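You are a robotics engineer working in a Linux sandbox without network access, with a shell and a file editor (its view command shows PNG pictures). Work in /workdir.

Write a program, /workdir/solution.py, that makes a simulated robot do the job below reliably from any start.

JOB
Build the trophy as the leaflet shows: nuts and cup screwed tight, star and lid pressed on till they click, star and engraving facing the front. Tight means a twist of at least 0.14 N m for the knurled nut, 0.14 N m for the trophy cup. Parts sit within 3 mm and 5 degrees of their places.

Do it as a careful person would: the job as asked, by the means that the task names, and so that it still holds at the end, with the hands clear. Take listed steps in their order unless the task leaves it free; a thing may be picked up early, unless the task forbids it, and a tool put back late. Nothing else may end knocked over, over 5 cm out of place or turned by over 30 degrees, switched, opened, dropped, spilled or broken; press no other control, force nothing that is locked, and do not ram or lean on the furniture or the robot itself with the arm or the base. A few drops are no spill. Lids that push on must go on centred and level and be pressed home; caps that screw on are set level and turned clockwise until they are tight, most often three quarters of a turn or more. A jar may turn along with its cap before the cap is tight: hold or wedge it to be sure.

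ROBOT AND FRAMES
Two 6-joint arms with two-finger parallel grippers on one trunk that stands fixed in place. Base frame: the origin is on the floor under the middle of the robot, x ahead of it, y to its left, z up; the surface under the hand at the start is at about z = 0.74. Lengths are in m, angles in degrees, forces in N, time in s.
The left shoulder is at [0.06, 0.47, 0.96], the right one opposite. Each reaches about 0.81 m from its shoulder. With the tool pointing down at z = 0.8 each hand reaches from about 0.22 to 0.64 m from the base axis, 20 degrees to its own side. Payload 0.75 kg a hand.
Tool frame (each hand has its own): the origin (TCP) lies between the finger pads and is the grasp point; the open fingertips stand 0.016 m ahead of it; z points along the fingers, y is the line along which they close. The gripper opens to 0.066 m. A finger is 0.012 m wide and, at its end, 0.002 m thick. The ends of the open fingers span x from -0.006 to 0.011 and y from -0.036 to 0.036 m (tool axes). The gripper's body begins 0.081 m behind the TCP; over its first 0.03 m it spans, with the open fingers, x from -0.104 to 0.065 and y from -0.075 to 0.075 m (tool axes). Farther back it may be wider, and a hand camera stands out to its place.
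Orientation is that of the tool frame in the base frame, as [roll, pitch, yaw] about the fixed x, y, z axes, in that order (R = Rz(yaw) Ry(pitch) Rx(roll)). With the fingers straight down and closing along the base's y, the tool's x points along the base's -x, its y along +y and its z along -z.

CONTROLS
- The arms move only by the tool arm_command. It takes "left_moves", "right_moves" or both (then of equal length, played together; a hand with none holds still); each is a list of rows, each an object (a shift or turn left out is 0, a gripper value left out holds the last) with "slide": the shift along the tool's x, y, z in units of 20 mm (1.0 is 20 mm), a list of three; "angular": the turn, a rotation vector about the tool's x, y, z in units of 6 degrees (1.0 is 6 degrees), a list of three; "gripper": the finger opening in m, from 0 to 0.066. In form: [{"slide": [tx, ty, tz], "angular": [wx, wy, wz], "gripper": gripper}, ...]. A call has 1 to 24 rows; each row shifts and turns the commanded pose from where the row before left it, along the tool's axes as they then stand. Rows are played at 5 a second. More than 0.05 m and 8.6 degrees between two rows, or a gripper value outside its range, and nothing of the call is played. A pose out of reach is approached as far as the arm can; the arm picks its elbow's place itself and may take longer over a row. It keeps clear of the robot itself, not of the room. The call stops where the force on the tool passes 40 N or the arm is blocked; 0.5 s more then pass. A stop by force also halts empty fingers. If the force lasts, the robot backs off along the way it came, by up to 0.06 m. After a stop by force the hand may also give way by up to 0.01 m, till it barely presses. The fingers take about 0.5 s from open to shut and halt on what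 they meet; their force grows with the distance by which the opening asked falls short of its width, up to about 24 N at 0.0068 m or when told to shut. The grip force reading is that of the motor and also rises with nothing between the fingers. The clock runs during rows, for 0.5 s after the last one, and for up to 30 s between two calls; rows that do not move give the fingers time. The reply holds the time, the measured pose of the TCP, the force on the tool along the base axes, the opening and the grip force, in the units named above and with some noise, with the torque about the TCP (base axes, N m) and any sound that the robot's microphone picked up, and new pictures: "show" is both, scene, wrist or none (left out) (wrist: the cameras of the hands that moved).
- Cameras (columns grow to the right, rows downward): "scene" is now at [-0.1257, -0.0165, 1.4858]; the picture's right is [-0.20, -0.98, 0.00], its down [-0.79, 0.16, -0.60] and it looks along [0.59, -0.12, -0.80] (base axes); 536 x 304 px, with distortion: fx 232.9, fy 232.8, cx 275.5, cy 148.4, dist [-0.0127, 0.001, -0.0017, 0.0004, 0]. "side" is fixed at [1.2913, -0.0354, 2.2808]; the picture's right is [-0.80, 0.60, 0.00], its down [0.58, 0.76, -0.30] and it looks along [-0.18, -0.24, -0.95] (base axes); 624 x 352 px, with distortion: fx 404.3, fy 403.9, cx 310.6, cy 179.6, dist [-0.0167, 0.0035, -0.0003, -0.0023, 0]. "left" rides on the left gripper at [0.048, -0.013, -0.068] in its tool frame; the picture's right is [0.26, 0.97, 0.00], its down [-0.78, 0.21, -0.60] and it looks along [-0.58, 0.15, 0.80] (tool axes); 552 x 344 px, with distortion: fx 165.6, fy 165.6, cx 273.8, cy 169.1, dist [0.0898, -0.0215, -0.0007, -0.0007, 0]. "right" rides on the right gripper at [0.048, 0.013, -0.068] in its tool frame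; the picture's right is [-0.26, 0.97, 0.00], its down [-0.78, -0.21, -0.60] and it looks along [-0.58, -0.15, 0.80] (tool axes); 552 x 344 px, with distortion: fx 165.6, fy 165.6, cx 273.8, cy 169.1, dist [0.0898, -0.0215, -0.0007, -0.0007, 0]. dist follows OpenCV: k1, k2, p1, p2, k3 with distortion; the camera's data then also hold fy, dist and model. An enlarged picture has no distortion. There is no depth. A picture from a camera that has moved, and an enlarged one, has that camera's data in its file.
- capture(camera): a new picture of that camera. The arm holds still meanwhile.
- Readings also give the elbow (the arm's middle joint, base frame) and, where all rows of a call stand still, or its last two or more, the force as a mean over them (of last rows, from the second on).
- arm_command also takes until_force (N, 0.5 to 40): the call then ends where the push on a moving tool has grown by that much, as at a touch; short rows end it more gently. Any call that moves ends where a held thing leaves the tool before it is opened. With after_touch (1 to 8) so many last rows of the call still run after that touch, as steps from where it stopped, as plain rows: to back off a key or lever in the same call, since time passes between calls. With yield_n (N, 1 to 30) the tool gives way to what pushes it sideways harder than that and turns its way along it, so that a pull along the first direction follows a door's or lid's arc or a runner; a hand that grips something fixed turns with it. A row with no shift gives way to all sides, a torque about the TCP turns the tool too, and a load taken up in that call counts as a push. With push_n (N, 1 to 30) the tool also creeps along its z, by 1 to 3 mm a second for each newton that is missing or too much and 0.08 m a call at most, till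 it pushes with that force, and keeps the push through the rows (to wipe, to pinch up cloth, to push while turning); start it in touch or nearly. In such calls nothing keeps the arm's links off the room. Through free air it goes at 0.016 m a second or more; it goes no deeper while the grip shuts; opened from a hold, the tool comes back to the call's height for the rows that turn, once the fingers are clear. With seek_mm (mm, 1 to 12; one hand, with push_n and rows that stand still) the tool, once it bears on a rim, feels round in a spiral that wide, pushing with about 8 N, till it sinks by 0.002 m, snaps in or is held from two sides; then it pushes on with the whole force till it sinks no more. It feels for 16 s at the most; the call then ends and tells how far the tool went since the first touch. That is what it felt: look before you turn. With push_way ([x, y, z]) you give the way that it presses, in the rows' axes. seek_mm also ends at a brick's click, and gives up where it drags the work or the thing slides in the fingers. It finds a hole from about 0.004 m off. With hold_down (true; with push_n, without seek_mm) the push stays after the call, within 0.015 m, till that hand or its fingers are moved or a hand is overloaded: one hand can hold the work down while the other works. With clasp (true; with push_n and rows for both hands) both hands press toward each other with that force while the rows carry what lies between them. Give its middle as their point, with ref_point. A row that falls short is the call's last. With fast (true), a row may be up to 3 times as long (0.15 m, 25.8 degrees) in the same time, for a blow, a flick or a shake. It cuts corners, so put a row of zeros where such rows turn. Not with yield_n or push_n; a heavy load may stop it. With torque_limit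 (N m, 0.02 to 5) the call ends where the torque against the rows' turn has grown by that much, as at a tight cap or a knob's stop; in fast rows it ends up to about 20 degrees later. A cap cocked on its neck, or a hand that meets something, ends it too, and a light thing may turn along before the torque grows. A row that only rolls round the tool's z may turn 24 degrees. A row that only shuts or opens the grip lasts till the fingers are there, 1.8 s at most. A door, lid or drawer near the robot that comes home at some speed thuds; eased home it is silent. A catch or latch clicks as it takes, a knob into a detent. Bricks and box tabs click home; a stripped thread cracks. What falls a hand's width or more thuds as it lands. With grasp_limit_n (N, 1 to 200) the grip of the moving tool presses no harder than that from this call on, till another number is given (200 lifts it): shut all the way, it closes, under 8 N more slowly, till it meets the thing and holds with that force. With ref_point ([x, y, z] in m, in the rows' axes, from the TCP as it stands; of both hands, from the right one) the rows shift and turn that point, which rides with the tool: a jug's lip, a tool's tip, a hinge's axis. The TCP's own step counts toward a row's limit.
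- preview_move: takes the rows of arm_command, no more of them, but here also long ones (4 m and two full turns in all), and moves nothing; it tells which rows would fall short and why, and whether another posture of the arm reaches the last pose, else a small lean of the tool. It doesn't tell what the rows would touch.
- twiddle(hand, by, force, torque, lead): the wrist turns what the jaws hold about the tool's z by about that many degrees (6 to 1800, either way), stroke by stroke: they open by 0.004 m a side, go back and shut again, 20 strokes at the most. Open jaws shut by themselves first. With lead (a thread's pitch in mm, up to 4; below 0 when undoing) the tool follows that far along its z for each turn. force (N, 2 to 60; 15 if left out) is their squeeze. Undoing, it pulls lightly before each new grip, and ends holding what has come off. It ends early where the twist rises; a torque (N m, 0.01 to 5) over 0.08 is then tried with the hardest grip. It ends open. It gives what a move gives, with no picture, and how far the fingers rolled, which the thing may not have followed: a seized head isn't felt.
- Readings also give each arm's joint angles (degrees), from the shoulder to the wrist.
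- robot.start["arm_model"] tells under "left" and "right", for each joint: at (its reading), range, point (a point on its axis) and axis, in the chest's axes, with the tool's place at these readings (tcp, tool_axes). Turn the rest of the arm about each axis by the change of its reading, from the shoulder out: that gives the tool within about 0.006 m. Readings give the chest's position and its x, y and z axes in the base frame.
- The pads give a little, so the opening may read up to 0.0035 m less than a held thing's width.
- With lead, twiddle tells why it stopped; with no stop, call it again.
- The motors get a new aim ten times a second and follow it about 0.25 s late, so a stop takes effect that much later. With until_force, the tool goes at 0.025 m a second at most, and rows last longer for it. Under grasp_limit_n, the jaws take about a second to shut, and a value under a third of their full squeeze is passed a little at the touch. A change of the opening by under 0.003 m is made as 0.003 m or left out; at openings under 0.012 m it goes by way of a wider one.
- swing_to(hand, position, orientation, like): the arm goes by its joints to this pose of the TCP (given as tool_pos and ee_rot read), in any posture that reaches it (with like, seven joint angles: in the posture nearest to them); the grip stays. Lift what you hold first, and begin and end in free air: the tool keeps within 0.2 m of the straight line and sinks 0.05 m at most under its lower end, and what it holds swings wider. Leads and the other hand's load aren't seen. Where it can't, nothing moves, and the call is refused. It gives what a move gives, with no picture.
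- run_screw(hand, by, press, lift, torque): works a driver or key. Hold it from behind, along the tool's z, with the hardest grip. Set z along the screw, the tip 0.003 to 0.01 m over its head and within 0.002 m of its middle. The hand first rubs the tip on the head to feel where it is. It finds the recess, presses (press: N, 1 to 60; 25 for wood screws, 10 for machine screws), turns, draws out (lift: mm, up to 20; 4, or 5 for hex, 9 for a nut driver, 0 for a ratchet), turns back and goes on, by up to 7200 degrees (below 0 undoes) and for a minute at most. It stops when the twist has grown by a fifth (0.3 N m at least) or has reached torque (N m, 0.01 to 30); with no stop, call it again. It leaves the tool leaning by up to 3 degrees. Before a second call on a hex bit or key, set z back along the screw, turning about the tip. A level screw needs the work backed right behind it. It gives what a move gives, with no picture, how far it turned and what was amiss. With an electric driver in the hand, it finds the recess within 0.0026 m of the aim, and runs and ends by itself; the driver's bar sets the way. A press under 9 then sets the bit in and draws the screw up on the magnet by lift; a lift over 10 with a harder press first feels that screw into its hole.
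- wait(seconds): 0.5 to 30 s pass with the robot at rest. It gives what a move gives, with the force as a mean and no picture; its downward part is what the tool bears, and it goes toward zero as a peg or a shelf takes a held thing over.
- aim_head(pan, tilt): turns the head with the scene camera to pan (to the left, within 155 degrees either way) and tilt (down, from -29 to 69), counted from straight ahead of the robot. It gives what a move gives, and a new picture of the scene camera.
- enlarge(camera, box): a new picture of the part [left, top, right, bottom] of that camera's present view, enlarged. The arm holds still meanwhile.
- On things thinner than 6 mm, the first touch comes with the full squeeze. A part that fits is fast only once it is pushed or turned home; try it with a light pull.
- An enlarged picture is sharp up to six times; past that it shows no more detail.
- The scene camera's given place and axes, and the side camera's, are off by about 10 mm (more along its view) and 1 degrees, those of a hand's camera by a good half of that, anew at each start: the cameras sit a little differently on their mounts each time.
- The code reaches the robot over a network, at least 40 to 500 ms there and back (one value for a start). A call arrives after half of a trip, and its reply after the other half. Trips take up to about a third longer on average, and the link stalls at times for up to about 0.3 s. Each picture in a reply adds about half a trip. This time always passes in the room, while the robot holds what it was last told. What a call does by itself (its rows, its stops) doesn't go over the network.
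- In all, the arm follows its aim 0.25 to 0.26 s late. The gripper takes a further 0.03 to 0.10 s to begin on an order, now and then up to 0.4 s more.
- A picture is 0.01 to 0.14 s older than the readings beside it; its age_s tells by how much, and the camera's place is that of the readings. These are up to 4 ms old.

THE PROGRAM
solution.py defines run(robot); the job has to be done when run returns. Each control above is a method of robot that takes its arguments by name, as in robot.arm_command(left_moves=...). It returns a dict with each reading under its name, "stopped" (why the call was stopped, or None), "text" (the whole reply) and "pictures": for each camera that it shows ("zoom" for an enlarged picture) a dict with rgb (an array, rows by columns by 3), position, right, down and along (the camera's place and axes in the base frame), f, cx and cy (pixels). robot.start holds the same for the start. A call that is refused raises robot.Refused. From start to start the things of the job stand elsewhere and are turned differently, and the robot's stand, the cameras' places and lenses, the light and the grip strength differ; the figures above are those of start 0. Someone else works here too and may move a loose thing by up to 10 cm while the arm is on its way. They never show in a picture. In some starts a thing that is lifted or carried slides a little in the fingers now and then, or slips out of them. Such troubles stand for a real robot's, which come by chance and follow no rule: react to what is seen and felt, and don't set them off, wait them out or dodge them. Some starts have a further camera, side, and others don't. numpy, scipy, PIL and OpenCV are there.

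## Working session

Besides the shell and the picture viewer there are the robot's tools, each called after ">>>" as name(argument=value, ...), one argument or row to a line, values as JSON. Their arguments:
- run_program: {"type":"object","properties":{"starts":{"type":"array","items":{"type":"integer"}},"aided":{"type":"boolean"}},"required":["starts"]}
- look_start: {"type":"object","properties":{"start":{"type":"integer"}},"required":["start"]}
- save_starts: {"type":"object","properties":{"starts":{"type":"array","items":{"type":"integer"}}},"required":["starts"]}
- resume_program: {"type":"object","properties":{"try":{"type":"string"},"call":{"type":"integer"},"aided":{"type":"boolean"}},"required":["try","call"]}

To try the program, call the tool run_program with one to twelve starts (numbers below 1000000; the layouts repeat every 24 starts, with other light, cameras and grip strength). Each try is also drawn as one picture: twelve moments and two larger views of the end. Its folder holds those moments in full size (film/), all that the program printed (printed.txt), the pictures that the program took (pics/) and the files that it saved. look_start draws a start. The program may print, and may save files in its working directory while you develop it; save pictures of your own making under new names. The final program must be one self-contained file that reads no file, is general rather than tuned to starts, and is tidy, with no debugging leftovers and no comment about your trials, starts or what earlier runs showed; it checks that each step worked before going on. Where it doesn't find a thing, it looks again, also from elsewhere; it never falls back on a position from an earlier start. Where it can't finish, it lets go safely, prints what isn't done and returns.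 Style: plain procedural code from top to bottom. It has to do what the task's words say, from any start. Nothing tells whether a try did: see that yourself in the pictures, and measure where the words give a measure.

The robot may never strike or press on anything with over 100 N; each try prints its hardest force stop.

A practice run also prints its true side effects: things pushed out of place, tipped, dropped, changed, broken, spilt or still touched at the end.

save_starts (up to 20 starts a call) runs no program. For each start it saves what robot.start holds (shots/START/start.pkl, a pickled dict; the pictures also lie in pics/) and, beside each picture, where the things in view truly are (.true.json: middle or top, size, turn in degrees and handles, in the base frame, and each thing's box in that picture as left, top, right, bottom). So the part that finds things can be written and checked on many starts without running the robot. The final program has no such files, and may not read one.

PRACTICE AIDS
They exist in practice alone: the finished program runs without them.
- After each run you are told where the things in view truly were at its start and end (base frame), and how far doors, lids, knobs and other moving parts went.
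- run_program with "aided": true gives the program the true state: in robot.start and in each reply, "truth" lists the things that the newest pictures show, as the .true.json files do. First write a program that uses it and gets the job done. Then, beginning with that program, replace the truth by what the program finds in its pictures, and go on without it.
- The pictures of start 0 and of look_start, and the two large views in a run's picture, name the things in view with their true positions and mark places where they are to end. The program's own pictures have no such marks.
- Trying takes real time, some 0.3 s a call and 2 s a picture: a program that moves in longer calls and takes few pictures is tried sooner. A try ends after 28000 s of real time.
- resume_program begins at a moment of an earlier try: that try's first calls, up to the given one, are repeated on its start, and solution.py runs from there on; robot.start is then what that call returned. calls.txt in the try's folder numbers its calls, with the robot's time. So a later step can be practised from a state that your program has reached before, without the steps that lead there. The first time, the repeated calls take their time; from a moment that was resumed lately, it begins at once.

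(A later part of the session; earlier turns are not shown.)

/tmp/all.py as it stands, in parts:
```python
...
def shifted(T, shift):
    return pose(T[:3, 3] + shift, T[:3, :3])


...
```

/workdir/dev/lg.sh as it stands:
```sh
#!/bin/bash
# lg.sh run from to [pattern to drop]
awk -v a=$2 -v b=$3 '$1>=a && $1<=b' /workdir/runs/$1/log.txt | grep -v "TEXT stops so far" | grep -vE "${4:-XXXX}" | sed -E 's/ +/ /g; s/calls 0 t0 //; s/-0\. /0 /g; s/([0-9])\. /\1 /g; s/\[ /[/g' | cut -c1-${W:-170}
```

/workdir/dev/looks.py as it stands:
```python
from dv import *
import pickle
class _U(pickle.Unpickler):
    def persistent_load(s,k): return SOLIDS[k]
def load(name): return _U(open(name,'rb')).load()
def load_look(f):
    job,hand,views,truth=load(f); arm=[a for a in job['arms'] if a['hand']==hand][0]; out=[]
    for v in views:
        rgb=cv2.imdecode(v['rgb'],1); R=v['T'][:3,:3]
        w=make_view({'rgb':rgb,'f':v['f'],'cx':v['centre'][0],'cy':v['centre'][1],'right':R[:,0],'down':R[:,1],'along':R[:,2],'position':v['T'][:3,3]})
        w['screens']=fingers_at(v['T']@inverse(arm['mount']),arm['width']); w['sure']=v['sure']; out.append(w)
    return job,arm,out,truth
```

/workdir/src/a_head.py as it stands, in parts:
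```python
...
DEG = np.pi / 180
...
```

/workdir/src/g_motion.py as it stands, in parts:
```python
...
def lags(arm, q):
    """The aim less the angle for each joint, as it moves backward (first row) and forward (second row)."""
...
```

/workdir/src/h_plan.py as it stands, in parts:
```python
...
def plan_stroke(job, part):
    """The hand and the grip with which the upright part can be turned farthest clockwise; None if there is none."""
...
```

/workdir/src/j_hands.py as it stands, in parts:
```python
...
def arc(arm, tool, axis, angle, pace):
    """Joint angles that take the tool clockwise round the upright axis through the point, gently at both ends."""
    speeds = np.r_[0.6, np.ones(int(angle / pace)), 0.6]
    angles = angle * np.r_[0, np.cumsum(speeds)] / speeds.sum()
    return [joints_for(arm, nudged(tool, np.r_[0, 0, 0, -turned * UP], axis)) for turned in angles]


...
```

```bash
cd /workdir && W=150 dev/lg.sh 036_start57 612 730 "has_room|travel|settle|fit |reg |TEXT|steer" | cut -d' ' -f2,5- | sed 's/calls 1 t[0-9]* //; s/TRUE.*//' | head -110
```

```text
612 set_grip 66.0 -> 65.5
613 glide left [-0.2 0.8 -0.1 0.3 -0.2 0 ]
614 height_on_place cup 6.32 at [0.7 -1.3 6.3 0 0 0 ] 
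614 judge cup felt False done False
614 carry_out calls 29 t79 -> True
615 base_from_head base [-143.2 -0.5] yaw -1.3 (known [-143.9 -1.2] -1.4) 
615 plan_stroke calls 0 t1 == stroke left az-1 ln48 q[-50,48,39,38,63,-61] 70 cost 6.8
620 height_on_place cup 6.39 at [1.5 -0.3 6.4 0 0 0 ] 
621 glide left [-0.8 -0.9 1.6 -0.2 -0.3 -0.3]
625 glide left [-0.2 -0.2 -1.8 0.1 0.2 -0.1]
627 quick_stroke None [-1.6 0.3 -2.6 0.6 0.5 -0.2]
628 quick_stroke None [0.2 0.7 -1.6 0.1 0.2 0.1]
629 quick_stroke None [0.9 -0.1 -0.2 0.2 0 -0.1]
630 quick_stroke None [0.5 -0.6 -0.2 0 0 0.2]
631 quick_stroke None [-0.2 -0.3 -1 -0.1 0.1 -0.3]
632 quick_stroke None [-0.1 -0.9 0.8 0.1 0 0.1]
633 base_from_head base [-143.1 -0.4] yaw -1.3 (known [-143.9 -1.2] -1.4) 
634 height_on_place cup 4.87 at [1.8 -0.3 4.9 0 0 0 ] 
635 quick_stroke None [0.4 0.7 0.2 0.1 -0.1 0 ]
636 quick_stroke None [-0.4 0 -0.2 -0.1 -0.3 0.1]
637 quick_stroke None [0.5 -0.1 0.6 -0.2 0.3 0.3]
638 quick_stroke None [0.7 0.5 -1.1 0 0.1 -0.5]
639 quick_stroke None [-0.5 -0.7 0.4 0.1 0 0.1]
640 quick_stroke None [0.5 0.5 0.5 0.1 0 0.1]
641 base_from_head base [-143 -0.4] yaw -1.3 (known [-143.9 -1.2] -1.4) 
642 height_on_place cup 3.98 at [2.3 -0.6 4 0 0 0 ] 
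643 quick_stroke None [0.4 -0.1 -0.2 -0.1 -0.2 0 ]
644 quick_stroke None [0.2 0 -0.1 0.1 0.1 0.2]
645 quick_stroke None [-0.6 -1 -0.6 0 0.1 -0.3]
646 quick_stroke None [0.5 0.2 0.1 0 -0.2 0.3]
647 quick_stroke None [-0.8 0 -0.5 0.1 0.2 -0.2]
648 quick_stroke None [0 0.1 0.9 -0.1 -0.2 0.3]
649 base_from_head base [-143.1 -0.4] yaw -1.3 (known [-143.9 -1.2] -1.4) 
650 height_on_place cup 3.14 at [0.6 -0.4 3.1 0 0 -0.1] 
651 quick_stroke None [-0.6 -1.1 -0.3 0 0.1 -0.1]
652 quick_stroke None [0.6 0.2 -0.2 0.1 0 0.2]
653 quick_stroke None [0.5 0.6 0 -0.1 0.1 -0.3]
654 quick_stroke None [-0.4 0.3 0.1 0 -0.1 -0.2]
655 quick_stroke None [-0.6 -0.3 0 -0.1 0.2 0 ]
656 quick_stroke None [1.1 0.2 -0.3 -0.1 -0.4 0 ]
657 base_from_head base [-138.1 1.9] yaw -4.4 (known [-143.9 -1.2] -1.4) 
658 height_on_place cup 1.71 at [1 -1 1.7 0 0 -0.1] 
659 quick_stroke None [-0.1 -0.3 0.6 0.2 0.2 0.4]
660 quick_stroke None [-0.3 0 -0.5 -0.2 0.1 0 ]
662 base_from_head calls 2 t2 base [-128.5 6.3] yaw -12.0 (known [-138.1 1.9] -4.4) 
663 height_on_place cup 1.41 at [0.8 -1.1 1.4 0 0 0 ] 
664 quick_stroke None [-0.4 0 0 0.1 0 -0.1]
666 base_from_head calls 2 t2 base [-122.6 8.3] yaw -16.2 (known [-128.5 6.3] -12.0) 
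667 height_on_place cup 1.31 at [0.7 -1.1 1.3 0 0 0 ] 
668 quick_stroke None [0.3 0.1 -0.5 0.1 0 -0.2]
669 base_from_head base [-122.6 8.3] yaw -16.1 (known [-122.6 8.3] -16.2) 
670 height_on_place cup 0.97 at [0.5 -1.2 1 0 0 0 ] 
671 set_grip 49.5 -> 52.9
672 twist True 70 moved [-6.5 0.1 2.1 0.3 -1.5 -70.1] width 52.9 w [-8.8 -0.7 2.7 -0.09 -0.67 0.32]
673 firm_stroke calls 3 t35 False [-0.6 -0.4 0.4 -0.2 -0.1 0.1]
674 height_on_place cup 0.67 at [0.5 -1.4 0.7 0 0 0 ] 
675 set_grip 49.5 -> 52.7
676 twist True 70 moved [-6.1 0.3 2.2 0.1 -1.3 -70 ] width 52.4 w [-12 3 1 -0.05 -0.55 0.28]
677 firm_stroke calls 3 t34 False [0.1 0 0.2 0 -0.1 0 ]
678 height_on_place cup 0.52 at [0.4 -1.3 0.5 0 0 0.1] 
679 set_grip 49.5 -> 52.5
680 twist True 70 moved [-6.2 0.1 2 0.1 -1.3 -70 ] width 51.8 w [-11.3 2.7 1.6 -0.14 -0.52 0.35]
681 firm_stroke calls 3 t36 False [0.3 -0.1 -0.1 0.1 0.1 -0.1]
682 height_on_place cup 0.31 at [0.3 -1.3 0.3 0 0 0.1] 
683 set_grip 49.5 -> 52.2
684 twist True 70 moved [-6.8 -0.2 2.6 0.2 -1.4 -70.1] width 51.8 w [-5.8 -1.3 3.7 -0.15 -0.65 0.33]
685 firm_stroke calls 3 t37 False [0.1 0.5 0.6 -0.1 -0.2 0.1]
686 height_on_place cup 0.36 at [0.8 -1.3 0.4 0 0 0.1] 
687 set_grip 49.5 -> 52.0
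688 twist True 70 moved [-5.4 0.2 2 0.1 -1.3 -70.3] width 51.7 w [-8.6 0.7 1.5 -0.05 -0.59 0.33]
689 firm_stroke calls 3 t38 False [-0.5 0.1 -0.9 0.2 0.2 -0.1]
690 height_on_place cup 0.1 at [0.4 -1.1 0.1 0 0 0.1] 
691 set_grip 49.5 -> 52.4
692 twist True 70 moved [-7.1 0.2 -6 0.1 0.1 -70 ] width 52.2 w [-6.5 -0.6 0.8 -0.08 -0.38 0.28]
693 firm_stroke calls 3 t33 False [-0.3 0.6 0 0 -0.1 0.2]
694 height_on_place cup -0.16 at [0.4 -1 -0.2 0 0 0.1] 
695 set_grip 49.5 -> 52.6
696 twist True 70 moved [-4.2 1.1 1.5 -0.1 -1.2 -70.1] width 51.6 w [-7 0.3 2.3 -0.18 -0.53 0.38]
697 firm_stroke calls 3 t28 False [0.7 -0.1 0.1 0 -0.1 -0.2]
698 height_on_place cup -0.34 at [0.4 -1.2 -0.3 0 0 0.1] 
699 set_grip 49.5 -> 52.4
700 twist True 70 moved [-7.7 -1.5 1.9 -0.1 -1.2 -70.2] width 51.8 w [-5.7 -1.1 2.4 -0.15 -0.68 0.68]
701 firm_stroke calls 3 t26 False [0.1 0.1 -0.1 -0.2 0 0.3]
702 height_on_place cup -0.5 at [-3.2 -2.5 -0.5 0 0 0.1] 
705 set_grip 49.5 -> 52.9
706 STOPPED stopped in row 3 (left hand): the torque grew by the amount asked; the commanded pose is now the measured one
707 twist False 70 moved [-0.3 -0.2 -0.1 0 0.2 -10.7] width 51.7 w [7.5 -7.5 -0.1 0.11 -0.07 0.06]
708 twist True 7 moved [-0.1 0.1 0 -0.6 0.6 -6 ] width 51.6 w [18.8 -18.9 4.1 0.39 0.14 0.53]
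709 firm_stroke calls 7 t20 True [-1.7 0.6 1.2 0 0.4 -0.4]
710 height_on_place cup -0.58 at [-3.2 -2.4 -0.6 0 0 0.1] 
713 set_grip 49.5 -> 53.2
714 STOPPED stopped in row 2 (left hand): the torque grew by the amount asked; the commanded pose is now the measured one
715 twist False 70 moved [-0.7 0.1 0.5 0.4 -0.3 -1.2] width 53.0 w [-0.6 0.7 0.2 0.09 -0.22 0.15]
716 twist True 7 moved [0.6 -0.5 -0.7 -0.1 -0.2 -6.6] width 52.5 w [18.8 -19.7 3.2 0.42 0.15 0.32]
717 firm_stroke calls 7 t20 True [-0.8 -0.1 0.7 0.2 0 -0.1]
718 height_on_place cup -0.41 at [-3.4 -2.8 -0.4 0 0 0.1] 
719 glide left [0.9 0.1 -2.7 0 0 0 ]
719 screw calls 104 t757 -> True
719 finish calls 105 t758 
719 build calls 134 t838 -> True
719 ==== STEP lid
719 plan_move calls 0 t1 == lid right 4.0 h28 az42 ln55 q[11,54,75,93,26,-109] -> az43 ln56 q[43,49,36,2,40,-1] 
724 approach calls 5 t15 -> True
725 glide left [-0.7 -0.5 0.5 -0.2 0.4 0.1]
726 glide left [-0.4 -0.9 -0.4 0.1 0.1 0.1]
727 set_grip 0.0 -> 14.4
727 take_hold calls 3 t7 -> True
728 glide left [0.1 -0.3 -1.1 -0.1 0 0 ]
728 pick calls 9 t25 -> True
729 base_from_head base [-125.5 7.3] yaw -18.5 (known [-122.6 8.3] -16.2) 
```

```bash
cd /workdir && cat > /tmp/q.py <<'EOF'
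import sys; sys.path.insert(0,'/workdir/dev')
from dv import *
from looks import load
L=pickle.load(open('runs/036_start57/calls.pkl','rb'))
for n,name,kw,r in L:
    if n in (620,626,627,650,651,656,659,660,664,668,671,672,673,676,692,700) and 'left_joint angles' in r:
        print(n,name,len(kw.get('left_moves',[])),r['left_joint angles'],r['left_tool_pos'],r['left_ft_force'],r['left_grip_width'],[l for l in r['text'].split('\n') if 'allow' in l or 'reach' in l][:1])
job=load('runs/036_start57/state_0719_before_lid.pkl')[0]; arm=job['arms'][0]
print(arm['offsets']/DEG,arm['drift'],arm['trim']/DEG,arm['limits']/DEG)
job,hand,_,_=load('runs/036_start57/look_0620.pkl'); arm=job['arms'][0]; part=[p for p in job['parts'] if p['name']=='cup'][0]
s=plan_stroke(job,part)
for dx in (0,.02):
    T=shifted(part['T'],[dx,0.4*dx,-.004])
    for q in arc(arm,T@s['grip'],T[:3,3],s['angle'],s['pace'])[::2]: print((q/DEG).round(1), (q+lags(arm,q).mean(0))[2]/DEG)
EOF
./py /tmp/q.py
```

```text
626 arm_command 2 [50.1, 48.1, 0.0, 38.5, -38.1, 63.1, 60.8] [0.5685, 0.0333, 1.0] [-3.9, 5.5, 0.8] 0.0658 ["left joints allow a turn about the tool's z of: [230.0, -110.0]"]
627 arm_command 18 [50.0, 47.8, 0.0, 38.9, -37.4, 63.2, 60.2] [0.5669, 0.0338, 0.9979] [-17.7, 22.8, -5.3] 0.0637 ["left joints allow a turn about the tool's z of: [230.0, -110.0]"]
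651 arm_command 18 [50.1, 47.5, 0.0, 39.9, -37.8, 62.2, 61.3] [0.5669, 0.0324, 0.997] [-18.2, 23.3, -6.0] 0.064 ["left joints allow a turn about the tool's z of: [230.0, -110.0]"]
656 arm_command 18 [50.0, 47.3, 0.0, 40.5, -38.5, 61.6, 62.0] [0.5686, 0.0337, 0.997] [-17.9, 23.5, -5.1] 0.0642 ["left joints allow a turn about the tool's z of: [230.0, -110.0]"]
659 arm_command 18 [49.0, 46.8, 0.0, 41.4, -36.3, 59.5, 58.3] [0.5736, 0.0353, 0.9967] [-17.4, 22.3, -4.8] 0.0637 ["left joints allow a turn about the tool's z of: [230.0, -110.0]"]
660 arm_command 18 [48.8, 46.1, 0.0, 42.9, -36.4, 58.3, 58.8] [0.5734, 0.0357, 0.9956] [-17.3, 22.7, -4.6] 0.0639 ["left joints allow a turn about the tool's z of: [230.0, -110.0]"]
664 arm_command 18 [46.4, 43.2, 0.0, 48.3, -31.9, 50.5, 50.4] [0.5826, 0.0393, 0.9964] [-16.4, 20.0, -4.7] 0.0638 ["left joints allow a turn about the tool's z of: [220.0, -120.0]"]
668 arm_command 18 [44.8, 42.4, 0.0, 49.7, -28.0, 47.0, 44.4] [0.589, 0.041, 0.9962] [-18.1, 19.2, -5.1] 0.0635 ["left joints allow a turn about the tool's z of: [220.0, -130.0]"]
671 arm_command 1 [44.9, 42.6, 0.0, 49.3, -28.2, 47.4, 44.8] [0.589, 0.0405, 0.9964] [-15.9, 16.1, 0.2] 0.0529 ["left joints allow a turn about the tool's z of: [220.0, -130.0]"]
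672 arm_command 12 [27.8, 60.5, 0.0, 15.1, 41.5, 75.7, -54.6] [0.5879, 0.046, 1.0026] [-8.8, -0.7, 2.7] 0.0529 ["left joints allow a turn about the tool's z of: [120.0, -230.0]"]
673 arm_command 8 [45.0, 42.3, 0.0, 49.9, -28.5, 47.0, 45.3] [0.5879, 0.0404, 0.9968] [-17.6, 19.3, -4.0] 0.0639 ["left joints allow a turn about the tool's z of: [220.0, -130.0]"]
676 arm_command 12 [27.7, 59.7, 0.0, 16.6, 41.8, 75.1, -54.7] [0.5884, 0.0468, 1.0032] [-12.0, 3.0, 1.0] 0.0524 ["left joints allow a turn about the tool's z of: [120.0, -230.0]"]
692 arm_command 12 [27.9, 62.0, 0.0, 13.4, 40.9, 76.9, -53.4] [0.5872, 0.0467, 0.9932] [-6.5, -0.6, 0.8] 0.0522 ["left joints allow a turn about the tool's z of: [120.0, -230.0]"]
700 arm_command 12 [27.9, 61.3, 0.0, 13.9, 41.9, 76.2, -54.2] [0.5869, 0.0443, 1.0015] [-5.7, -1.1, 2.4] 0.0518 ["left joints allow a turn about the tool's z of: [120.0, -230.0]"]
[-0.07 -0.38 -0.    1.31  0.66  3.38] [-0.  0.  0.] [[-0.03  0.04  0.07  0.05 -0.03 -0.18]
 [ 0.03  0.   -0.28  0.12 -0.11 -0.1 ]] [[-175.  175.]
 [-104.   70.]
 [   2.  178.]
 [-175.  175.]
 [-105.  126.]
 [-175.  175.]]
[-50.9  45.6  45.8  43.9  57.9 -67.3] 45.53128337002622
[-47.8  38.2  59.2  38.3  42.2 -56.6] 58.95704958817165
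[-42.8  33.8  67.   17.3  28.4 -26.8] 66.67973199090987
[-37.3  33.7  67.  -19.8  28.4  19.9] 66.75639399531637
[-32.4  38.   59.5 -40.9  42.2  49.9] 59.20501699890721
[-48.8  47.9  41.4  42.1  57.9 -63.9] 41.17330418754547
[-45.6  40.2  55.6  35.7  42.1 -52.7] 55.36313482036369
[-40.7  35.9  63.2  13.2  29.3 -21.7] 62.892661967810504
[-35.3  36.3  62.5 -21.6  30.8  22.4] 62.235419589068876
[-30.5  41.4  53.4 -40.4  45.4  49.5] 53.17628407680414
```

```bash
cd /workdir; ls; wc -l src/*.py; cat mk.sh; ls runs | tail -20
```

```text
__pycache__
dev
mk.sh
pics
py
runs
shots
solution.py
src
src_bak_1
src_bak_2
src_bak_3
src_bak_4
src_bak_5
src_old
start0
    24 src/a_head.py
   228 src/b_geom.py
    91 src/c_models.py
   269 src/d_vision.py
   172 src/e_find.py
   105 src/f_arm.py
   175 src/g_motion.py
   393 src/h_plan.py
   229 src/i_look.py
   291 src/j_hands.py
   298 src/k_job.py
  2275 total
#!/bin/bash
cd /workdir; cat src/*.py dev/wrap.py "$@" > solution.py; python3 -m py_compile solution.py && wc -l solution.py
028_start14
028_start15
028_start16
028_start17
028_start18
028_start19
028_start2
029_start9
030_start9
031_start1
031_start19
032_start1
032_start11
033_start24
033_start36
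034_start36
035_start29
035_start33
036_start53
036_start57
```

```bash
cd /workdir; cat src/h_plan.py
```

```text
# ---------------------------------------------------------------- planning
# The pads take a part at one of its holds: (point on the part, width there, how awkward it is), in millimetres.

PAD = np.array([3.5, 0, 11]) * MM
HOLDS = {'foot': [((0, 0, 7.3), 46, 0)], 'riser': [((0, 0, 7.3), 36, 0)], 'collar': [((0, 0, 7.3), 38, 0)],
         'nut': [((0, 0, 9), 24.2, 0)], 'short column': [((0, 0, 18), 25.6, 0)],
         'tall column': [((0, 0, 35), 33.2, 0), ((0, 0, 55), 33.2, 0.2)], 'cup': [((0, 0, 54), 54, 0)],
         'lid': [((0, 0, 28.5), 15.8, 0)], 'star': [((0, 0, 10.3), 25, 0)],
         'deck': [((0, 0, 38), 5, 0), ((0, 0, 58), 5, 0.3)], 'base': [((14, 0, 38.3), 5, 0)],
         'plate': [((0, y, 23), 4, abs(y) / 60) for y in (-30, -15, 0, 15, 30)]}
HEADINGS = {'star': range(18, 180, 36), 'deck': range(0, 180, 7), 'plate': (90, 270),
            'base': range(-90, 91, 6), 'foot': (0, 5), 'riser': (0, 5), 'collar': (0, 5)}
# The flats of the star's foot give it its true heading. A grip on the foot's corners is good enough to stand it up
# for a better one, and a skew grip to move it as it lies: (point, width, how awkward, skew, how rough).
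ROUGH_HOLDS = {'star': [((0, 0, 8.5), 25.6, 0, 0, 1)] + [
    ((x, 0, 6.5), width, 0.5 + skew / 45, way * skew, 2) for way in (1, -1)
    for x, width, skew in ((0, 27, 15), (0, 27, 30), (-10, 23, 45), (-11, 21, 60), (-11, 18, 75), (-11, 16, 90))]}
BACK = 0.045
LIFT = 0.030
RELAY_COST = 3.0
HARD = 4.5
HIGHEST_GAZE = 0.18
BASE_SHIFTS = np.array([(0, 0), (-35, 0), (-55, 0), (-25, 40), (-25, -40), (0, 50), (0, -50)]) * MM
SPOTS = (list(product(np.arange(-0.235, -0.05, 0.045), np.arange(-0.385, 0.39, 0.035), [0]))
         + list(product((-0.315, -0.35), np.arange(-0.21, 0.22, 0.06), [TABLE_Z])))
STROKES = (4, 7, 11, 14)
# For what is screwed on: the opening, the turn per row and the push of a quick stroke; the height over the seat from
# which the strokes are firm, their opening, the twist beyond the joints' friction that ends them, and the turn after.
SCREWS = {'nut': {'light': 20.7 * MM, 'pace': 21 * DEG, 'push': 0.0,
                  'near': 0.45 * MM, 'firm': 0.0, 'limit': 0.07, 'after': 18 * DEG},
          'cup': {'light': 49.5 * MM, 'pace': 9 * DEG, 'push': 2.0,
                  'near': 1.3 * MM, 'firm': 49.5 * MM, 'limit': 0.15, 'after': 7 * DEG}}
JOINT_RANGE = np.array([[-170, 170], [-95, 67], [26, 160], [-150, 150], [14, 122], [-172, 172]]) * DEG


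def distance_field(solid, step):
    low, high = solid['corners'].min(0) - 0.03, solid['corners'].max(0) + 0.03
    grid = np.stack(np.meshgrid(*[np.arange(a, b, step) for a, b in zip(low, high)], indexing='ij'), -1)
    gaps = [np.min([(layer @ p['planes'][:, :3].T + p['planes'][:, 3]).max(-1) for p in solid['pieces']], axis=0)
            for layer in grid]
    return {'low': low - step / 2, 'step': step, 'gaps': np.array(gaps, np.float32)}


def clearances(solid, poses, points):
    """For each pose of the solid its distance from the nearest of the points, up to 30 mm."""
    if 'field' not in solid:
        solid['field'] = distance_field(solid, (solid['radius'] + 0.03) / 60)
    field, gaps = solid['field'], np.full(len(poses), 0.03)
    for first in range(0, len(poses), 100):
        some = poses[first:first + 100]
        middles = some[:, :3, :3] @ solid['middle'] + some[:, :3, 3]
        which, near = np.nonzero(cdist(middles, points) < solid['radius'] + 0.03)
        local = np.einsum('ni,nij->nj', points[near] - some[which, :3, 3], some[which, :3, :3])
        cells = ((local - field['low']) / field['step']).astype(int).clip(0, np.array(field['gaps'].shape) - 1)
        np.minimum.at(gaps, first + which, field['gaps'][tuple(cells.T)].astype(float))
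    return gaps


def heights(solid, poses):
    """For each pose of the solid the height of its lowest corner over the mat or the table."""
    corners = poses[:, :3, :3] @ solid['corners'].T + poses[:, :3, 3:]
    on_mat = np.all(np.abs(corners[:, :2]) < MAT_HALF[:, None] + MM, axis=1)
    return (corners[:, 2] - np.where(on_mat, 0, TABLE_Z)).min(1)


def moved(poses, shifts):
    poses = poses.copy()
    poses[..., :3, 3] += shifts
    return poses


def forearms(arm, q):
    q, poses = q + arm['offsets'], np.tile(np.eye(4), (len(q), 1, 1))
    poses[:, :3, :3] = spin(2, q[:, 0]) @ spin(1, q[:, 1] + q[:, 2])
    upper = (spin(2, q[:, 0]) @ spin(1, q[:, 1] + arm['crook']))[:, :, 2]
    return arm['stand'] @ moved(poses, arm['shoulder'] + upper * arm['upper'] + poses[:, :3, 2] * arm['fore'])


def trunk_gaps(arm, tools):
    """For each pose the room between the hand and the robot's own deck and shoulder mounts."""
    tools = inverse(arm['stand']) @ tools
    x, y, z = np.moveaxis(tools[:, :3, :3] @ HAND_BODY[arm['hand']]['skin'].T + tools[:, :3, 3:], 1, 0)
    return np.minimum(np.maximum(x - 0.185, z - 0.860), np.maximum(np.hypot(x - 0.06, np.abs(y) - 0.47) - 0.12, z - 0.93)).min(1)


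def hand_gaps(arm, tools, q, openings, points, slack=0.0):
    """The room that hand and forearm have to spare in each pose; the fingertips may come close to the ground."""
    body = HAND_BODY[arm['hand']]
    fingers = {side: moved(tools, side * tools[:, :3, 1] * openings[:, None] / 2) for side in FINGERS}
    gaps = np.minimum(heights(body, tools) - 4 * MM, 3 * trunk_gaps(arm, tools)) + slack
    gaps[np.minimum(*[heights(FINGERS[side], fingers[side]) for side in FINGERS]) < 0.2 * MM - slack] = -MM
    for solid, poses, margin in [(FINGERS[side], fingers[side], 1.5 * MM) for side in FINGERS] + [
            (body, tools, 4 * MM), (FOREARM, forearms(arm, q), 8 * MM)]:
        if len(points):
            gaps[gaps > 0] = np.minimum(gaps[gaps > 0], clearances(solid, poses[gaps > 0], points) - margin + slack)
    return gaps


def joint_room(q):
    return np.minimum(q - JOINT_RANGE[:, 0], JOINT_RANGE[:, 1] - q).min(-1)


def pose_costs(arm, tools, openings, points):
    """How awkward each pose is, by its nearness to the joints' limits and to things; infinite where it can't be taken.

    The hand's camera must not look up so far that it loses sight of the mat."""
    q, costs = joints_for(arm, tools), np.full(len(tools), np.inf)
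    room, gaze = joint_room(q), tools[:, 2, :3] @ arm['mount'][:3, 2] - HIGHEST_GAZE
    live = (room > -1.5 * DEG) & (gaze < 0)
    gaps = hand_gaps(arm, tools[live], q[live], openings[live], points, 0.7 * MM)
    prices = 2 * np.exp(-room[live] / (9 * DEG)) + 2.3 * np.exp(-np.abs(gaps) / (5 * MM)) + np.exp(gaze[live] / 0.1)
    costs[live] = np.where(gaps > 0, prices, np.inf)
    return costs


def symmetries(name):
    angles = range(0, 360, 10 if name in ROUND else 360 if name in ('plate', 'base') else 180)
    alike = [pose(R=spin(2, angle * DEG)) for angle in angles]
    if name in REVERSIBLE:
        alike += [pose(2 * SOLIDS[name]['middle'], spin(0, np.pi)) @ T for T in alike]
    return np.array(alike)


def grips_of(name):
    """The kinds of grip on a part, as poses of the tool in the part's frame, with their widths, costs and roughness."""
    holds = [hold + (0, 0, heading) for hold in HOLDS[name] for heading in HEADINGS.get(name, [0])]
    holds, kinds = holds + [hold + (0,) for hold in ROUGH_HOLDS.get(name, [])], []
    for (point, width, cost, skew, rough, heading), lean, over in product(holds, np.arange(0, 136, 4), (0, 1)):
        R = (spin(0, skew * DEG) @ spin(2, heading * DEG) @ spin(1, -lean * DEG) @ np.diag([-1, 1, -1])
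             @ spin(2, over * np.pi))
        kinds.append((pose(np.array(point) * MM - R @ PAD, R), width * MM, cost + lean / 100 + 0.7 * over, rough))
    grips = dict(zip(('tools', 'widths', 'costs', 'rough'), (np.array(column) for column in zip(*kinds))))
    clear = np.ones(len(kinds), bool)
    for side, finger in FINGERS.items():
        fingers = moved(grips['tools'], side * grips['tools'][:, :3, 1] * grips['widths'][:, None] / 2)
        clear &= clearances(finger, fingers, SOLIDS[name]['skin']) > -1.2 * MM
    return {key: column[clear] for key, column in grips.items()}


def wider(width):
    return np.minimum(width + 12 * MM, OPEN)


def backed(tools, distance=BACK):
    """The poses drawn back from a grip: upward, and also along the fingers where these lean far."""
    fingers = tools[..., :3, 2]
    share = np.clip(4 * np.linalg.norm(fingers[..., :2], axis=-1, keepdims=True) - 2.3, 0, 1)
    return moved(tools, distance * unit(UP - share * fingers))


def grip_costs(arm, name, grips, T, rise, points):
    """Costs, by kind of grip and symmetry, of coming to the part at pose T and of raising or lowering it there.

    A pose like one in which the arm has failed costs more."""
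    alike = symmetries(name)
    tools = (T @ alike[None] @ grips['tools'][:, None]).reshape(-1, 4, 4)
    widths = np.repeat(grips['widths'], len(alike))
    costs = np.repeat(np.where((grips['rough'] > 1) & (T[2, 2] > 0.7), np.inf, 0), len(alike))
    with_part = np.vstack([points, apply(T, SOLIDS[name]['skin'])]) if len(points) else points
    lifts = np.linspace(rise, 0, int(rise / 0.035) + 2)[:-1] if len(points) else [rise]
    backs = (0, BACK, BACK / 3, 2 * BACK / 3) if len(points) else (0, BACK)
    for back, lift in [(back, 0) for back in backs] + [(0, lift) for lift in lifts]:
        live = np.isfinite(costs)
        at = moved(backed(tools[live], back), lift * UP)
        costs[live] = np.maximum(costs[live], pose_costs(arm, at, widths[live], points) if lift
                                 else pose_costs(arm, at, wider(widths[live]), with_part))
    for failed in arm['failures']:
        costs += 1.5 * np.exp(-np.sum(((tools - failed)[:, :3, 2:] / [0.35, 0.025]) ** 2, axis=(1, 2)))
    return costs.reshape(-1, len(alike))


def goal_pose(goal):
    """Where the part is to end: upright, on its support as that was last seen."""
    return upright(goal['support']['T'] @ goal['offset'])


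def goal_costs(arm, grips, goal, points):
    costs = grip_costs(arm, goal['name'], grips, goal_pose(goal), goal['entry'] + 12 * MM, points)
    costs[grips['rough'] > 0] = np.inf
    if goal['finish'] == 'screw':
        costs[:, :36] = np.max([np.roll(costs[:, :36], step, axis=1) for step in range(6)], axis=0)
        costs[:, 36:] = np.inf
    return costs


def skins(job, without=None):
    return np.vstack([np.zeros((0, 3))] + [apply(T, solid['skin']) for solid, T in bodies_of(job, without)])


def obstacles(job, without=None):
    """Points on all that stands on the table, and along the mat's rim."""
    return np.vstack([MAT_ROWS[MAT_ROWS[:, 6] == 0, :3] - 2.5 * MM * UP, skins(job, without)])


def has_room(job, arm, tool, opening, without=None):
    """Whether the hand can take the pose, if only just."""
    q, points = joints_for(arm, tool), obstacles(job, without)
    return joint_room(q) > -4 * DEG and hand_gaps(arm, tool[None], q[None], np.array([opening]), points, 2 * MM)[0] > 0


def relay_poses(part, points):
    """Poses on free spots of mat and table in which the part can be set down, each with a cost for its crowding."""
    name, solid = part['name'], SOLIDS[part['name']]
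    rests = [np.eye(3)] if name in ROUND else [spin(2, yaw * DEG) for yaw in range(0, 180, 30)]
    if abs(part['T'][2, 2]) < 0.7:
        rests += [spin(2, yaw * DEG) @ spin(1, tilt * DEG) for tilt, _ in USUAL_RESTS.get(name, []) if tilt
                  for yaw in range(0, 180 if name in REVERSIBLE else 360, 30)]
    standing, poses = points[:, :2], []
    for (x, y, level), R in product(SPOTS, rests * (name != 'plate')):
        T = pose([x, y, 0] - R @ solid['middle'], R)
        T = shifted(T, (level - apply(T, solid['corners'])[:, 2].min()) * UP)
        outline = apply(T, solid['corners'][::3])[:, :2]
        gap = cdist(outline, standing[np.abs(standing - [x, y]).max(1) < solid['radius'] + 0.08]).min(initial=0.08)
        beyond = outline[:, 0] + MAT_HALF[0]
        if gap > 0.018 and (beyond.max() < -0.012 if level else beyond.min() > 2 * MM):
            poses.append((T, 3 * np.exp(-gap / 0.025)))
    return poses


def best_relay(job, part, grips, takes, ends, points, spots):
    """The set-down with which the easiest way to the ends, by one or two set-downs, begins: (cost, pose, costs).

    All spots are rated as if they were free, and only the most promising ones are then checked for room."""
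    def costs_at(spot, among):
        return np.array([grip_costs(arm, part['name'], grips, spot[0], LIFT, among) for arm in job['arms']]) + spot[1]

    checked, best = {}, (np.inf, None, None)
    table = np.array([costs_at(spot, points[:0]).min(2) for spot in spots])
    while len(checked) < min(len(spots), 60 if best[1] is None else 14):
        last = (table + ends).min((1, 2))
        onward = (table + last[:, None, None]).min(0) + grips['costs'] + RELAY_COST
        totals = (table + takes).min((1, 2)) + RELAY_COST + np.minimum(last, (table + onward).min((1, 2)))
        best = min([(totals[k], spots[k][0], checked[k]) for k in checked if np.isfinite(totals[k])],
                   key=lambda option: option[0], default=(np.inf, None, None))
        totals[list(checked)] = np.inf
        if totals.min() >= best[0]:
            break
        checked[totals.argmin()] = costs_at(spots[totals.argmin()], points)
        table[totals.argmin()] = checked[totals.argmin()].min(2)
    return best


def take_costs(job, part, grips, points):
    """Costs of taking the part, by hand, kind of grip and symmetry."""
    return np.array([grip_costs(arm, part['name'], grips, part['T'], LIFT, points) for arm in job['arms']])


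def chosen_move(job, grips, cost, part, takes, goal, T, ends):
    """The hand and the grip for the move, and the way round that the part goes; None if there is no such move."""
    if not np.isfinite(cost):
        return None
    alike = symmetries(part['name'])
    hand, kind = np.unravel_index((takes.min(2) + ends.min(2) + grips['costs']).argmin(), takes.shape[:2])
    part['T'] = part['T'] @ alike[takes[hand, kind].argmin()]
    return {'arm': job['arms'][hand], 'part': part, 'grip': grips['tools'][kind], 'width': grips['widths'][kind],
            'opening': wider(grips['widths'][kind]), 'rough': grips['rough'][kind] > 1,
            'goal': goal, 'rest': T, 'turn': alike[ends[hand, kind].argmin()], 'cost': cost}


def plan_move(job, parts, goals):
    """The first move on the easiest way to bring the parts to the goals; None if there is no way.

    Of twin parts, the first one's move is chosen together with what it leaves for the second."""
    grips, options, tables = grips_of(parts[0]['name']), [], []
    for part in parts:
        points = obstacles(job, part)
        takes = take_costs(job, part, grips, points)
        ends = [np.array([goal_costs(arm, grips, goal, points) for arm in job['arms']]) for goal in goals]
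        tables.append((part, points, takes, np.min(ends, axis=(0, 3)) + grips['costs']))
        options += [((takes.min(2) + end.min(2) + grips['costs']).min(), part, takes, goal, goal_pose(goal), end)
                    for goal, end in zip(goals, ends)]
    for part, points, takes, ends in tables:
        if min(option[0] for option in options) > RELAY_COST + 4:
            spots = relay_poses(part, skins(job, part))
            cost, T, end = best_relay(job, part, grips, takes.min(2) + grips['costs'], ends, points, spots)
            options.append((cost, part, takes, None, T, end))
    twins = [min([other[0] for other in options if other[1] is not part and other[3] is not goal] + [RELAY_COST + 9])
             for _, part, _, goal, _, _ in options]
    return chosen_move(job, grips, *options[np.add([option[0] for option in options], twins).argmin()])


def plan_aside(job, part):
    """A move that sets the part down on a free spot, away from its place and the trophy; None if there is no way."""
    grips, solid, points = grips_of(part['name']), SOLIDS[part['name']], obstacles(job)
    takes = take_costs(job, part, grips, obstacles(job, part))
    spots = [(T, crowding) for T, crowding in relay_poses(part, skins(job))
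             if abs(apply(T, solid['middle'])[1] - job['home'][1, 3]) > 0.105 + solid['radius']]
    cost, T, end = best_relay(job, part, grips, takes.min(2) + grips['costs'], grips['costs'], points, spots)
    return chosen_move(job, grips, cost, part, takes, None, T, end)


def foreseen(job, name):
    """The job as it will stand when the parts of this name have their turn."""
    parts = {id(part): dict(part) for part in job['parts']}
    for goal in job['goals'][:[goal['name'] for goal in job['goals']].index(name)]:
        if not goal['done']:
            part = next(part for part in parts.values() if part['name'] == goal['name'] and part['state'] != 'placed')
            part.update(T=goal_pose(dict(goal, support=parts[id(goal['support'])])), state='placed')
    return dict(job, parts=list(parts.values()))


def hardship(job, part, gone=(), shift=(0, 0)):
    """The cost of the easiest grip on the part, as things stand or with some of them gone and the base shifted."""
    others = [dict(other, T=shifted(other['T'], np.r_[shift, 0])) if other is job['base'] else other
              for other in job['parts'] if all(other['T'] is not one['T'] for one in [part, *gone])]
    grips = grips_of(part['name'])
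    return (take_costs(job, part, grips, obstacles(dict(job, parts=others))).min(2) + grips['costs']).min()


def neighbours(job, part):
    """The loose parts near this one that could be set aside, the nearest first."""
    others = [(np.linalg.norm((other['T'] - part['T'])[:2, 3]), k) for k, other in enumerate(job['parts'])
              if other['state'] == 'loose' and other is not part and other['name'] not in SUPPORTS]
    return [job['parts'][k] for gap, k in sorted(others) if gap < 0.2]


def run_over(job, shift):
    """The loose parts that the base would touch if it were shifted so."""
    poses = np.array([shifted(job['base']['T'], share * np.r_[shift, 0]) for share in (0.33, 0.67, 1)])
    return [part for part in job['parts'] if part['state'] == 'loose' and np.any(shift)
            and clearances(SOLIDS['base'], poses, apply(part['T'], SOLIDS[part['name']]['skin'])).min() < 7 * MM]


def plan_clearing(job, part):
    """How to get at a part that will be hard to take at its turn: which parts to set aside first, and how far to shift
    the base while the part itself is set aside. None if there is no need or no way."""
    best = (hardship(foreseen(job, part['name']), part), None)
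    near, bare = neighbours(job, part)[:3], not any(goal['move'] for goal in job['goals'])
    for shift, gone in product(BASE_SHIFTS[:None if bare else 1], [[]] + [[other] for other in near] + [near]):
        gone = gone + [other for other in run_over(job, shift) if all(other is not one for one in gone)]
        toil = 0.5 + 0.7 * len(gone) + 1.5 * np.any(shift) + 20 * abs(shift[1])
        if best[0] > max(HARD, toil + 2) and all(other is not part and other['name'] not in SUPPORTS for other in gone):
            best = min(best, (toil + hardship(job, part, gone, shift), (gone, shift)), key=lambda option: option[0])
    return best[1]


def plan_drag(job, T):
    """The hand and the grip with which the base can be dragged by its peg to pose T; None if there is none."""
    base, grips, points = job['base'], grips_of('base'), obstacles(job, job['base'])
    takes, ends = (np.array([grip_costs(arm, 'base', grips, at, 0, points) for arm in job['arms']]) for at in (base['T'], T))
    return chosen_move(job, grips, (takes + ends).min(), base, takes, None, T, ends)


def plan_stroke(job, part):
    """The hand and the grip with which the upright part can be turned farthest clockwise; None if there is none."""
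    name, points, options = part['name'], obstacles(job, part), []
    grips, alike = grips_of(name), symmetries(name)[:36]
    for arm in job['arms']:
        costs = grip_costs(arm, name, grips, part['T'], 0, points)[:, :36]
        q = joints_for(arm, part['T'] @ alike[None] @ grips['tools'][:, None])
        costs[np.abs(q - np.roll(q, 1, axis=1)).max(2) > 35 * DEG] = np.inf
        for steps in STROKES:
            worst = np.max([np.roll(costs, step, axis=1) for step in range(steps + 1)], axis=0)
            totals = worst + grips['costs'][:, None] + 30 / steps + 0.5 * arm['parked']
            kind, first = np.unravel_index(totals.argmin(), totals.shape)
            options.append({'cost': totals.min(), 'arm': arm, 'grip': alike[first] @ grips['tools'][kind],
                            'width': grips['widths'][kind], 'angle': steps * 10 * DEG})
    best = min(options, key=lambda option: option['cost'])
    return dict(best, **SCREWS[name]) if np.isfinite(best['cost']) else None


def path_gaps(arm, path, opening, points):
    tools = np.array([tool_at(arm, q) for q in path])
    gaps = hand_gaps(arm, tools, np.array(path), np.full(len(path), opening), points)
    lowest = np.minimum(*[heights(solid, tools @ T) for solid, T in fingers_at(np.eye(4), opening)])
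    if arm['held']:
        solid, poses = SOLIDS[arm['held']['name']], tools @ arm['held']['in hand']
        gaps = np.minimum(gaps, np.minimum(heights(solid, poses), clearances(solid, poses, points)))
    return np.minimum(gaps, lowest), tools[:, :3, 3]


def route(job, arm, end, opening):
    """Corners of a way of the joints to the end that keeps clear of things, raised and drawn in as needed."""
    start, points, ways = arm['q'], obstacles(job), []
    for first, second, tuck in product((0, 5, 11, 20, 32), (0, 5, 11, 20, 32), (0, 20, 45)):
        vias = [q + np.array([0, -up - tuck, 1.5 * tuck, 0, 0, 0]) * DEG for q, up in ((start, first), (end, second))]
        corners = [start] + [q for q, up in zip(vias, (first, second)) if up + tuck] + [end]
        if all(q[1] > JOINT_RANGE[1, 0] and q[2] < JOINT_RANGE[2, 1] for q in vias):
            ways.append((np.linalg.norm(np.diff(corners, axis=0) * [1, 1, 0.6, 0.3, 0.3, 0.2], axis=1).sum(), corners))
    best = (-np.inf, None)
    for _, corners in sorted(ways, key=lambda way: way[0]):
        gaps, places = path_gaps(arm, [start] + joint_steps(arm, corners, 0.012, 4 * DEG), opening, points)
        gone = np.r_[0, np.cumsum(np.linalg.norm(np.diff(places, axis=0), axis=1))]
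        wanted = np.minimum(np.minimum(gaps[0] + 0.15 * gone, gaps[-1] + 0.15 * (gone[-1] - gone)) - 2.5 * MM, 0.020)
        shortfalls = np.minimum(gaps - wanted, 0) / np.maximum(wanted, 3 * MM)
        if shortfalls.min() == 0:
            return corners
        merit = shortfalls.min() + 0.1 * shortfalls.sum()
        if merit > best[0] + 0.03 and gaps.min() >= min(gaps[0], gaps[-1], 3 * MM) - MM:
            best = (merit, corners)
    return best[1]
```

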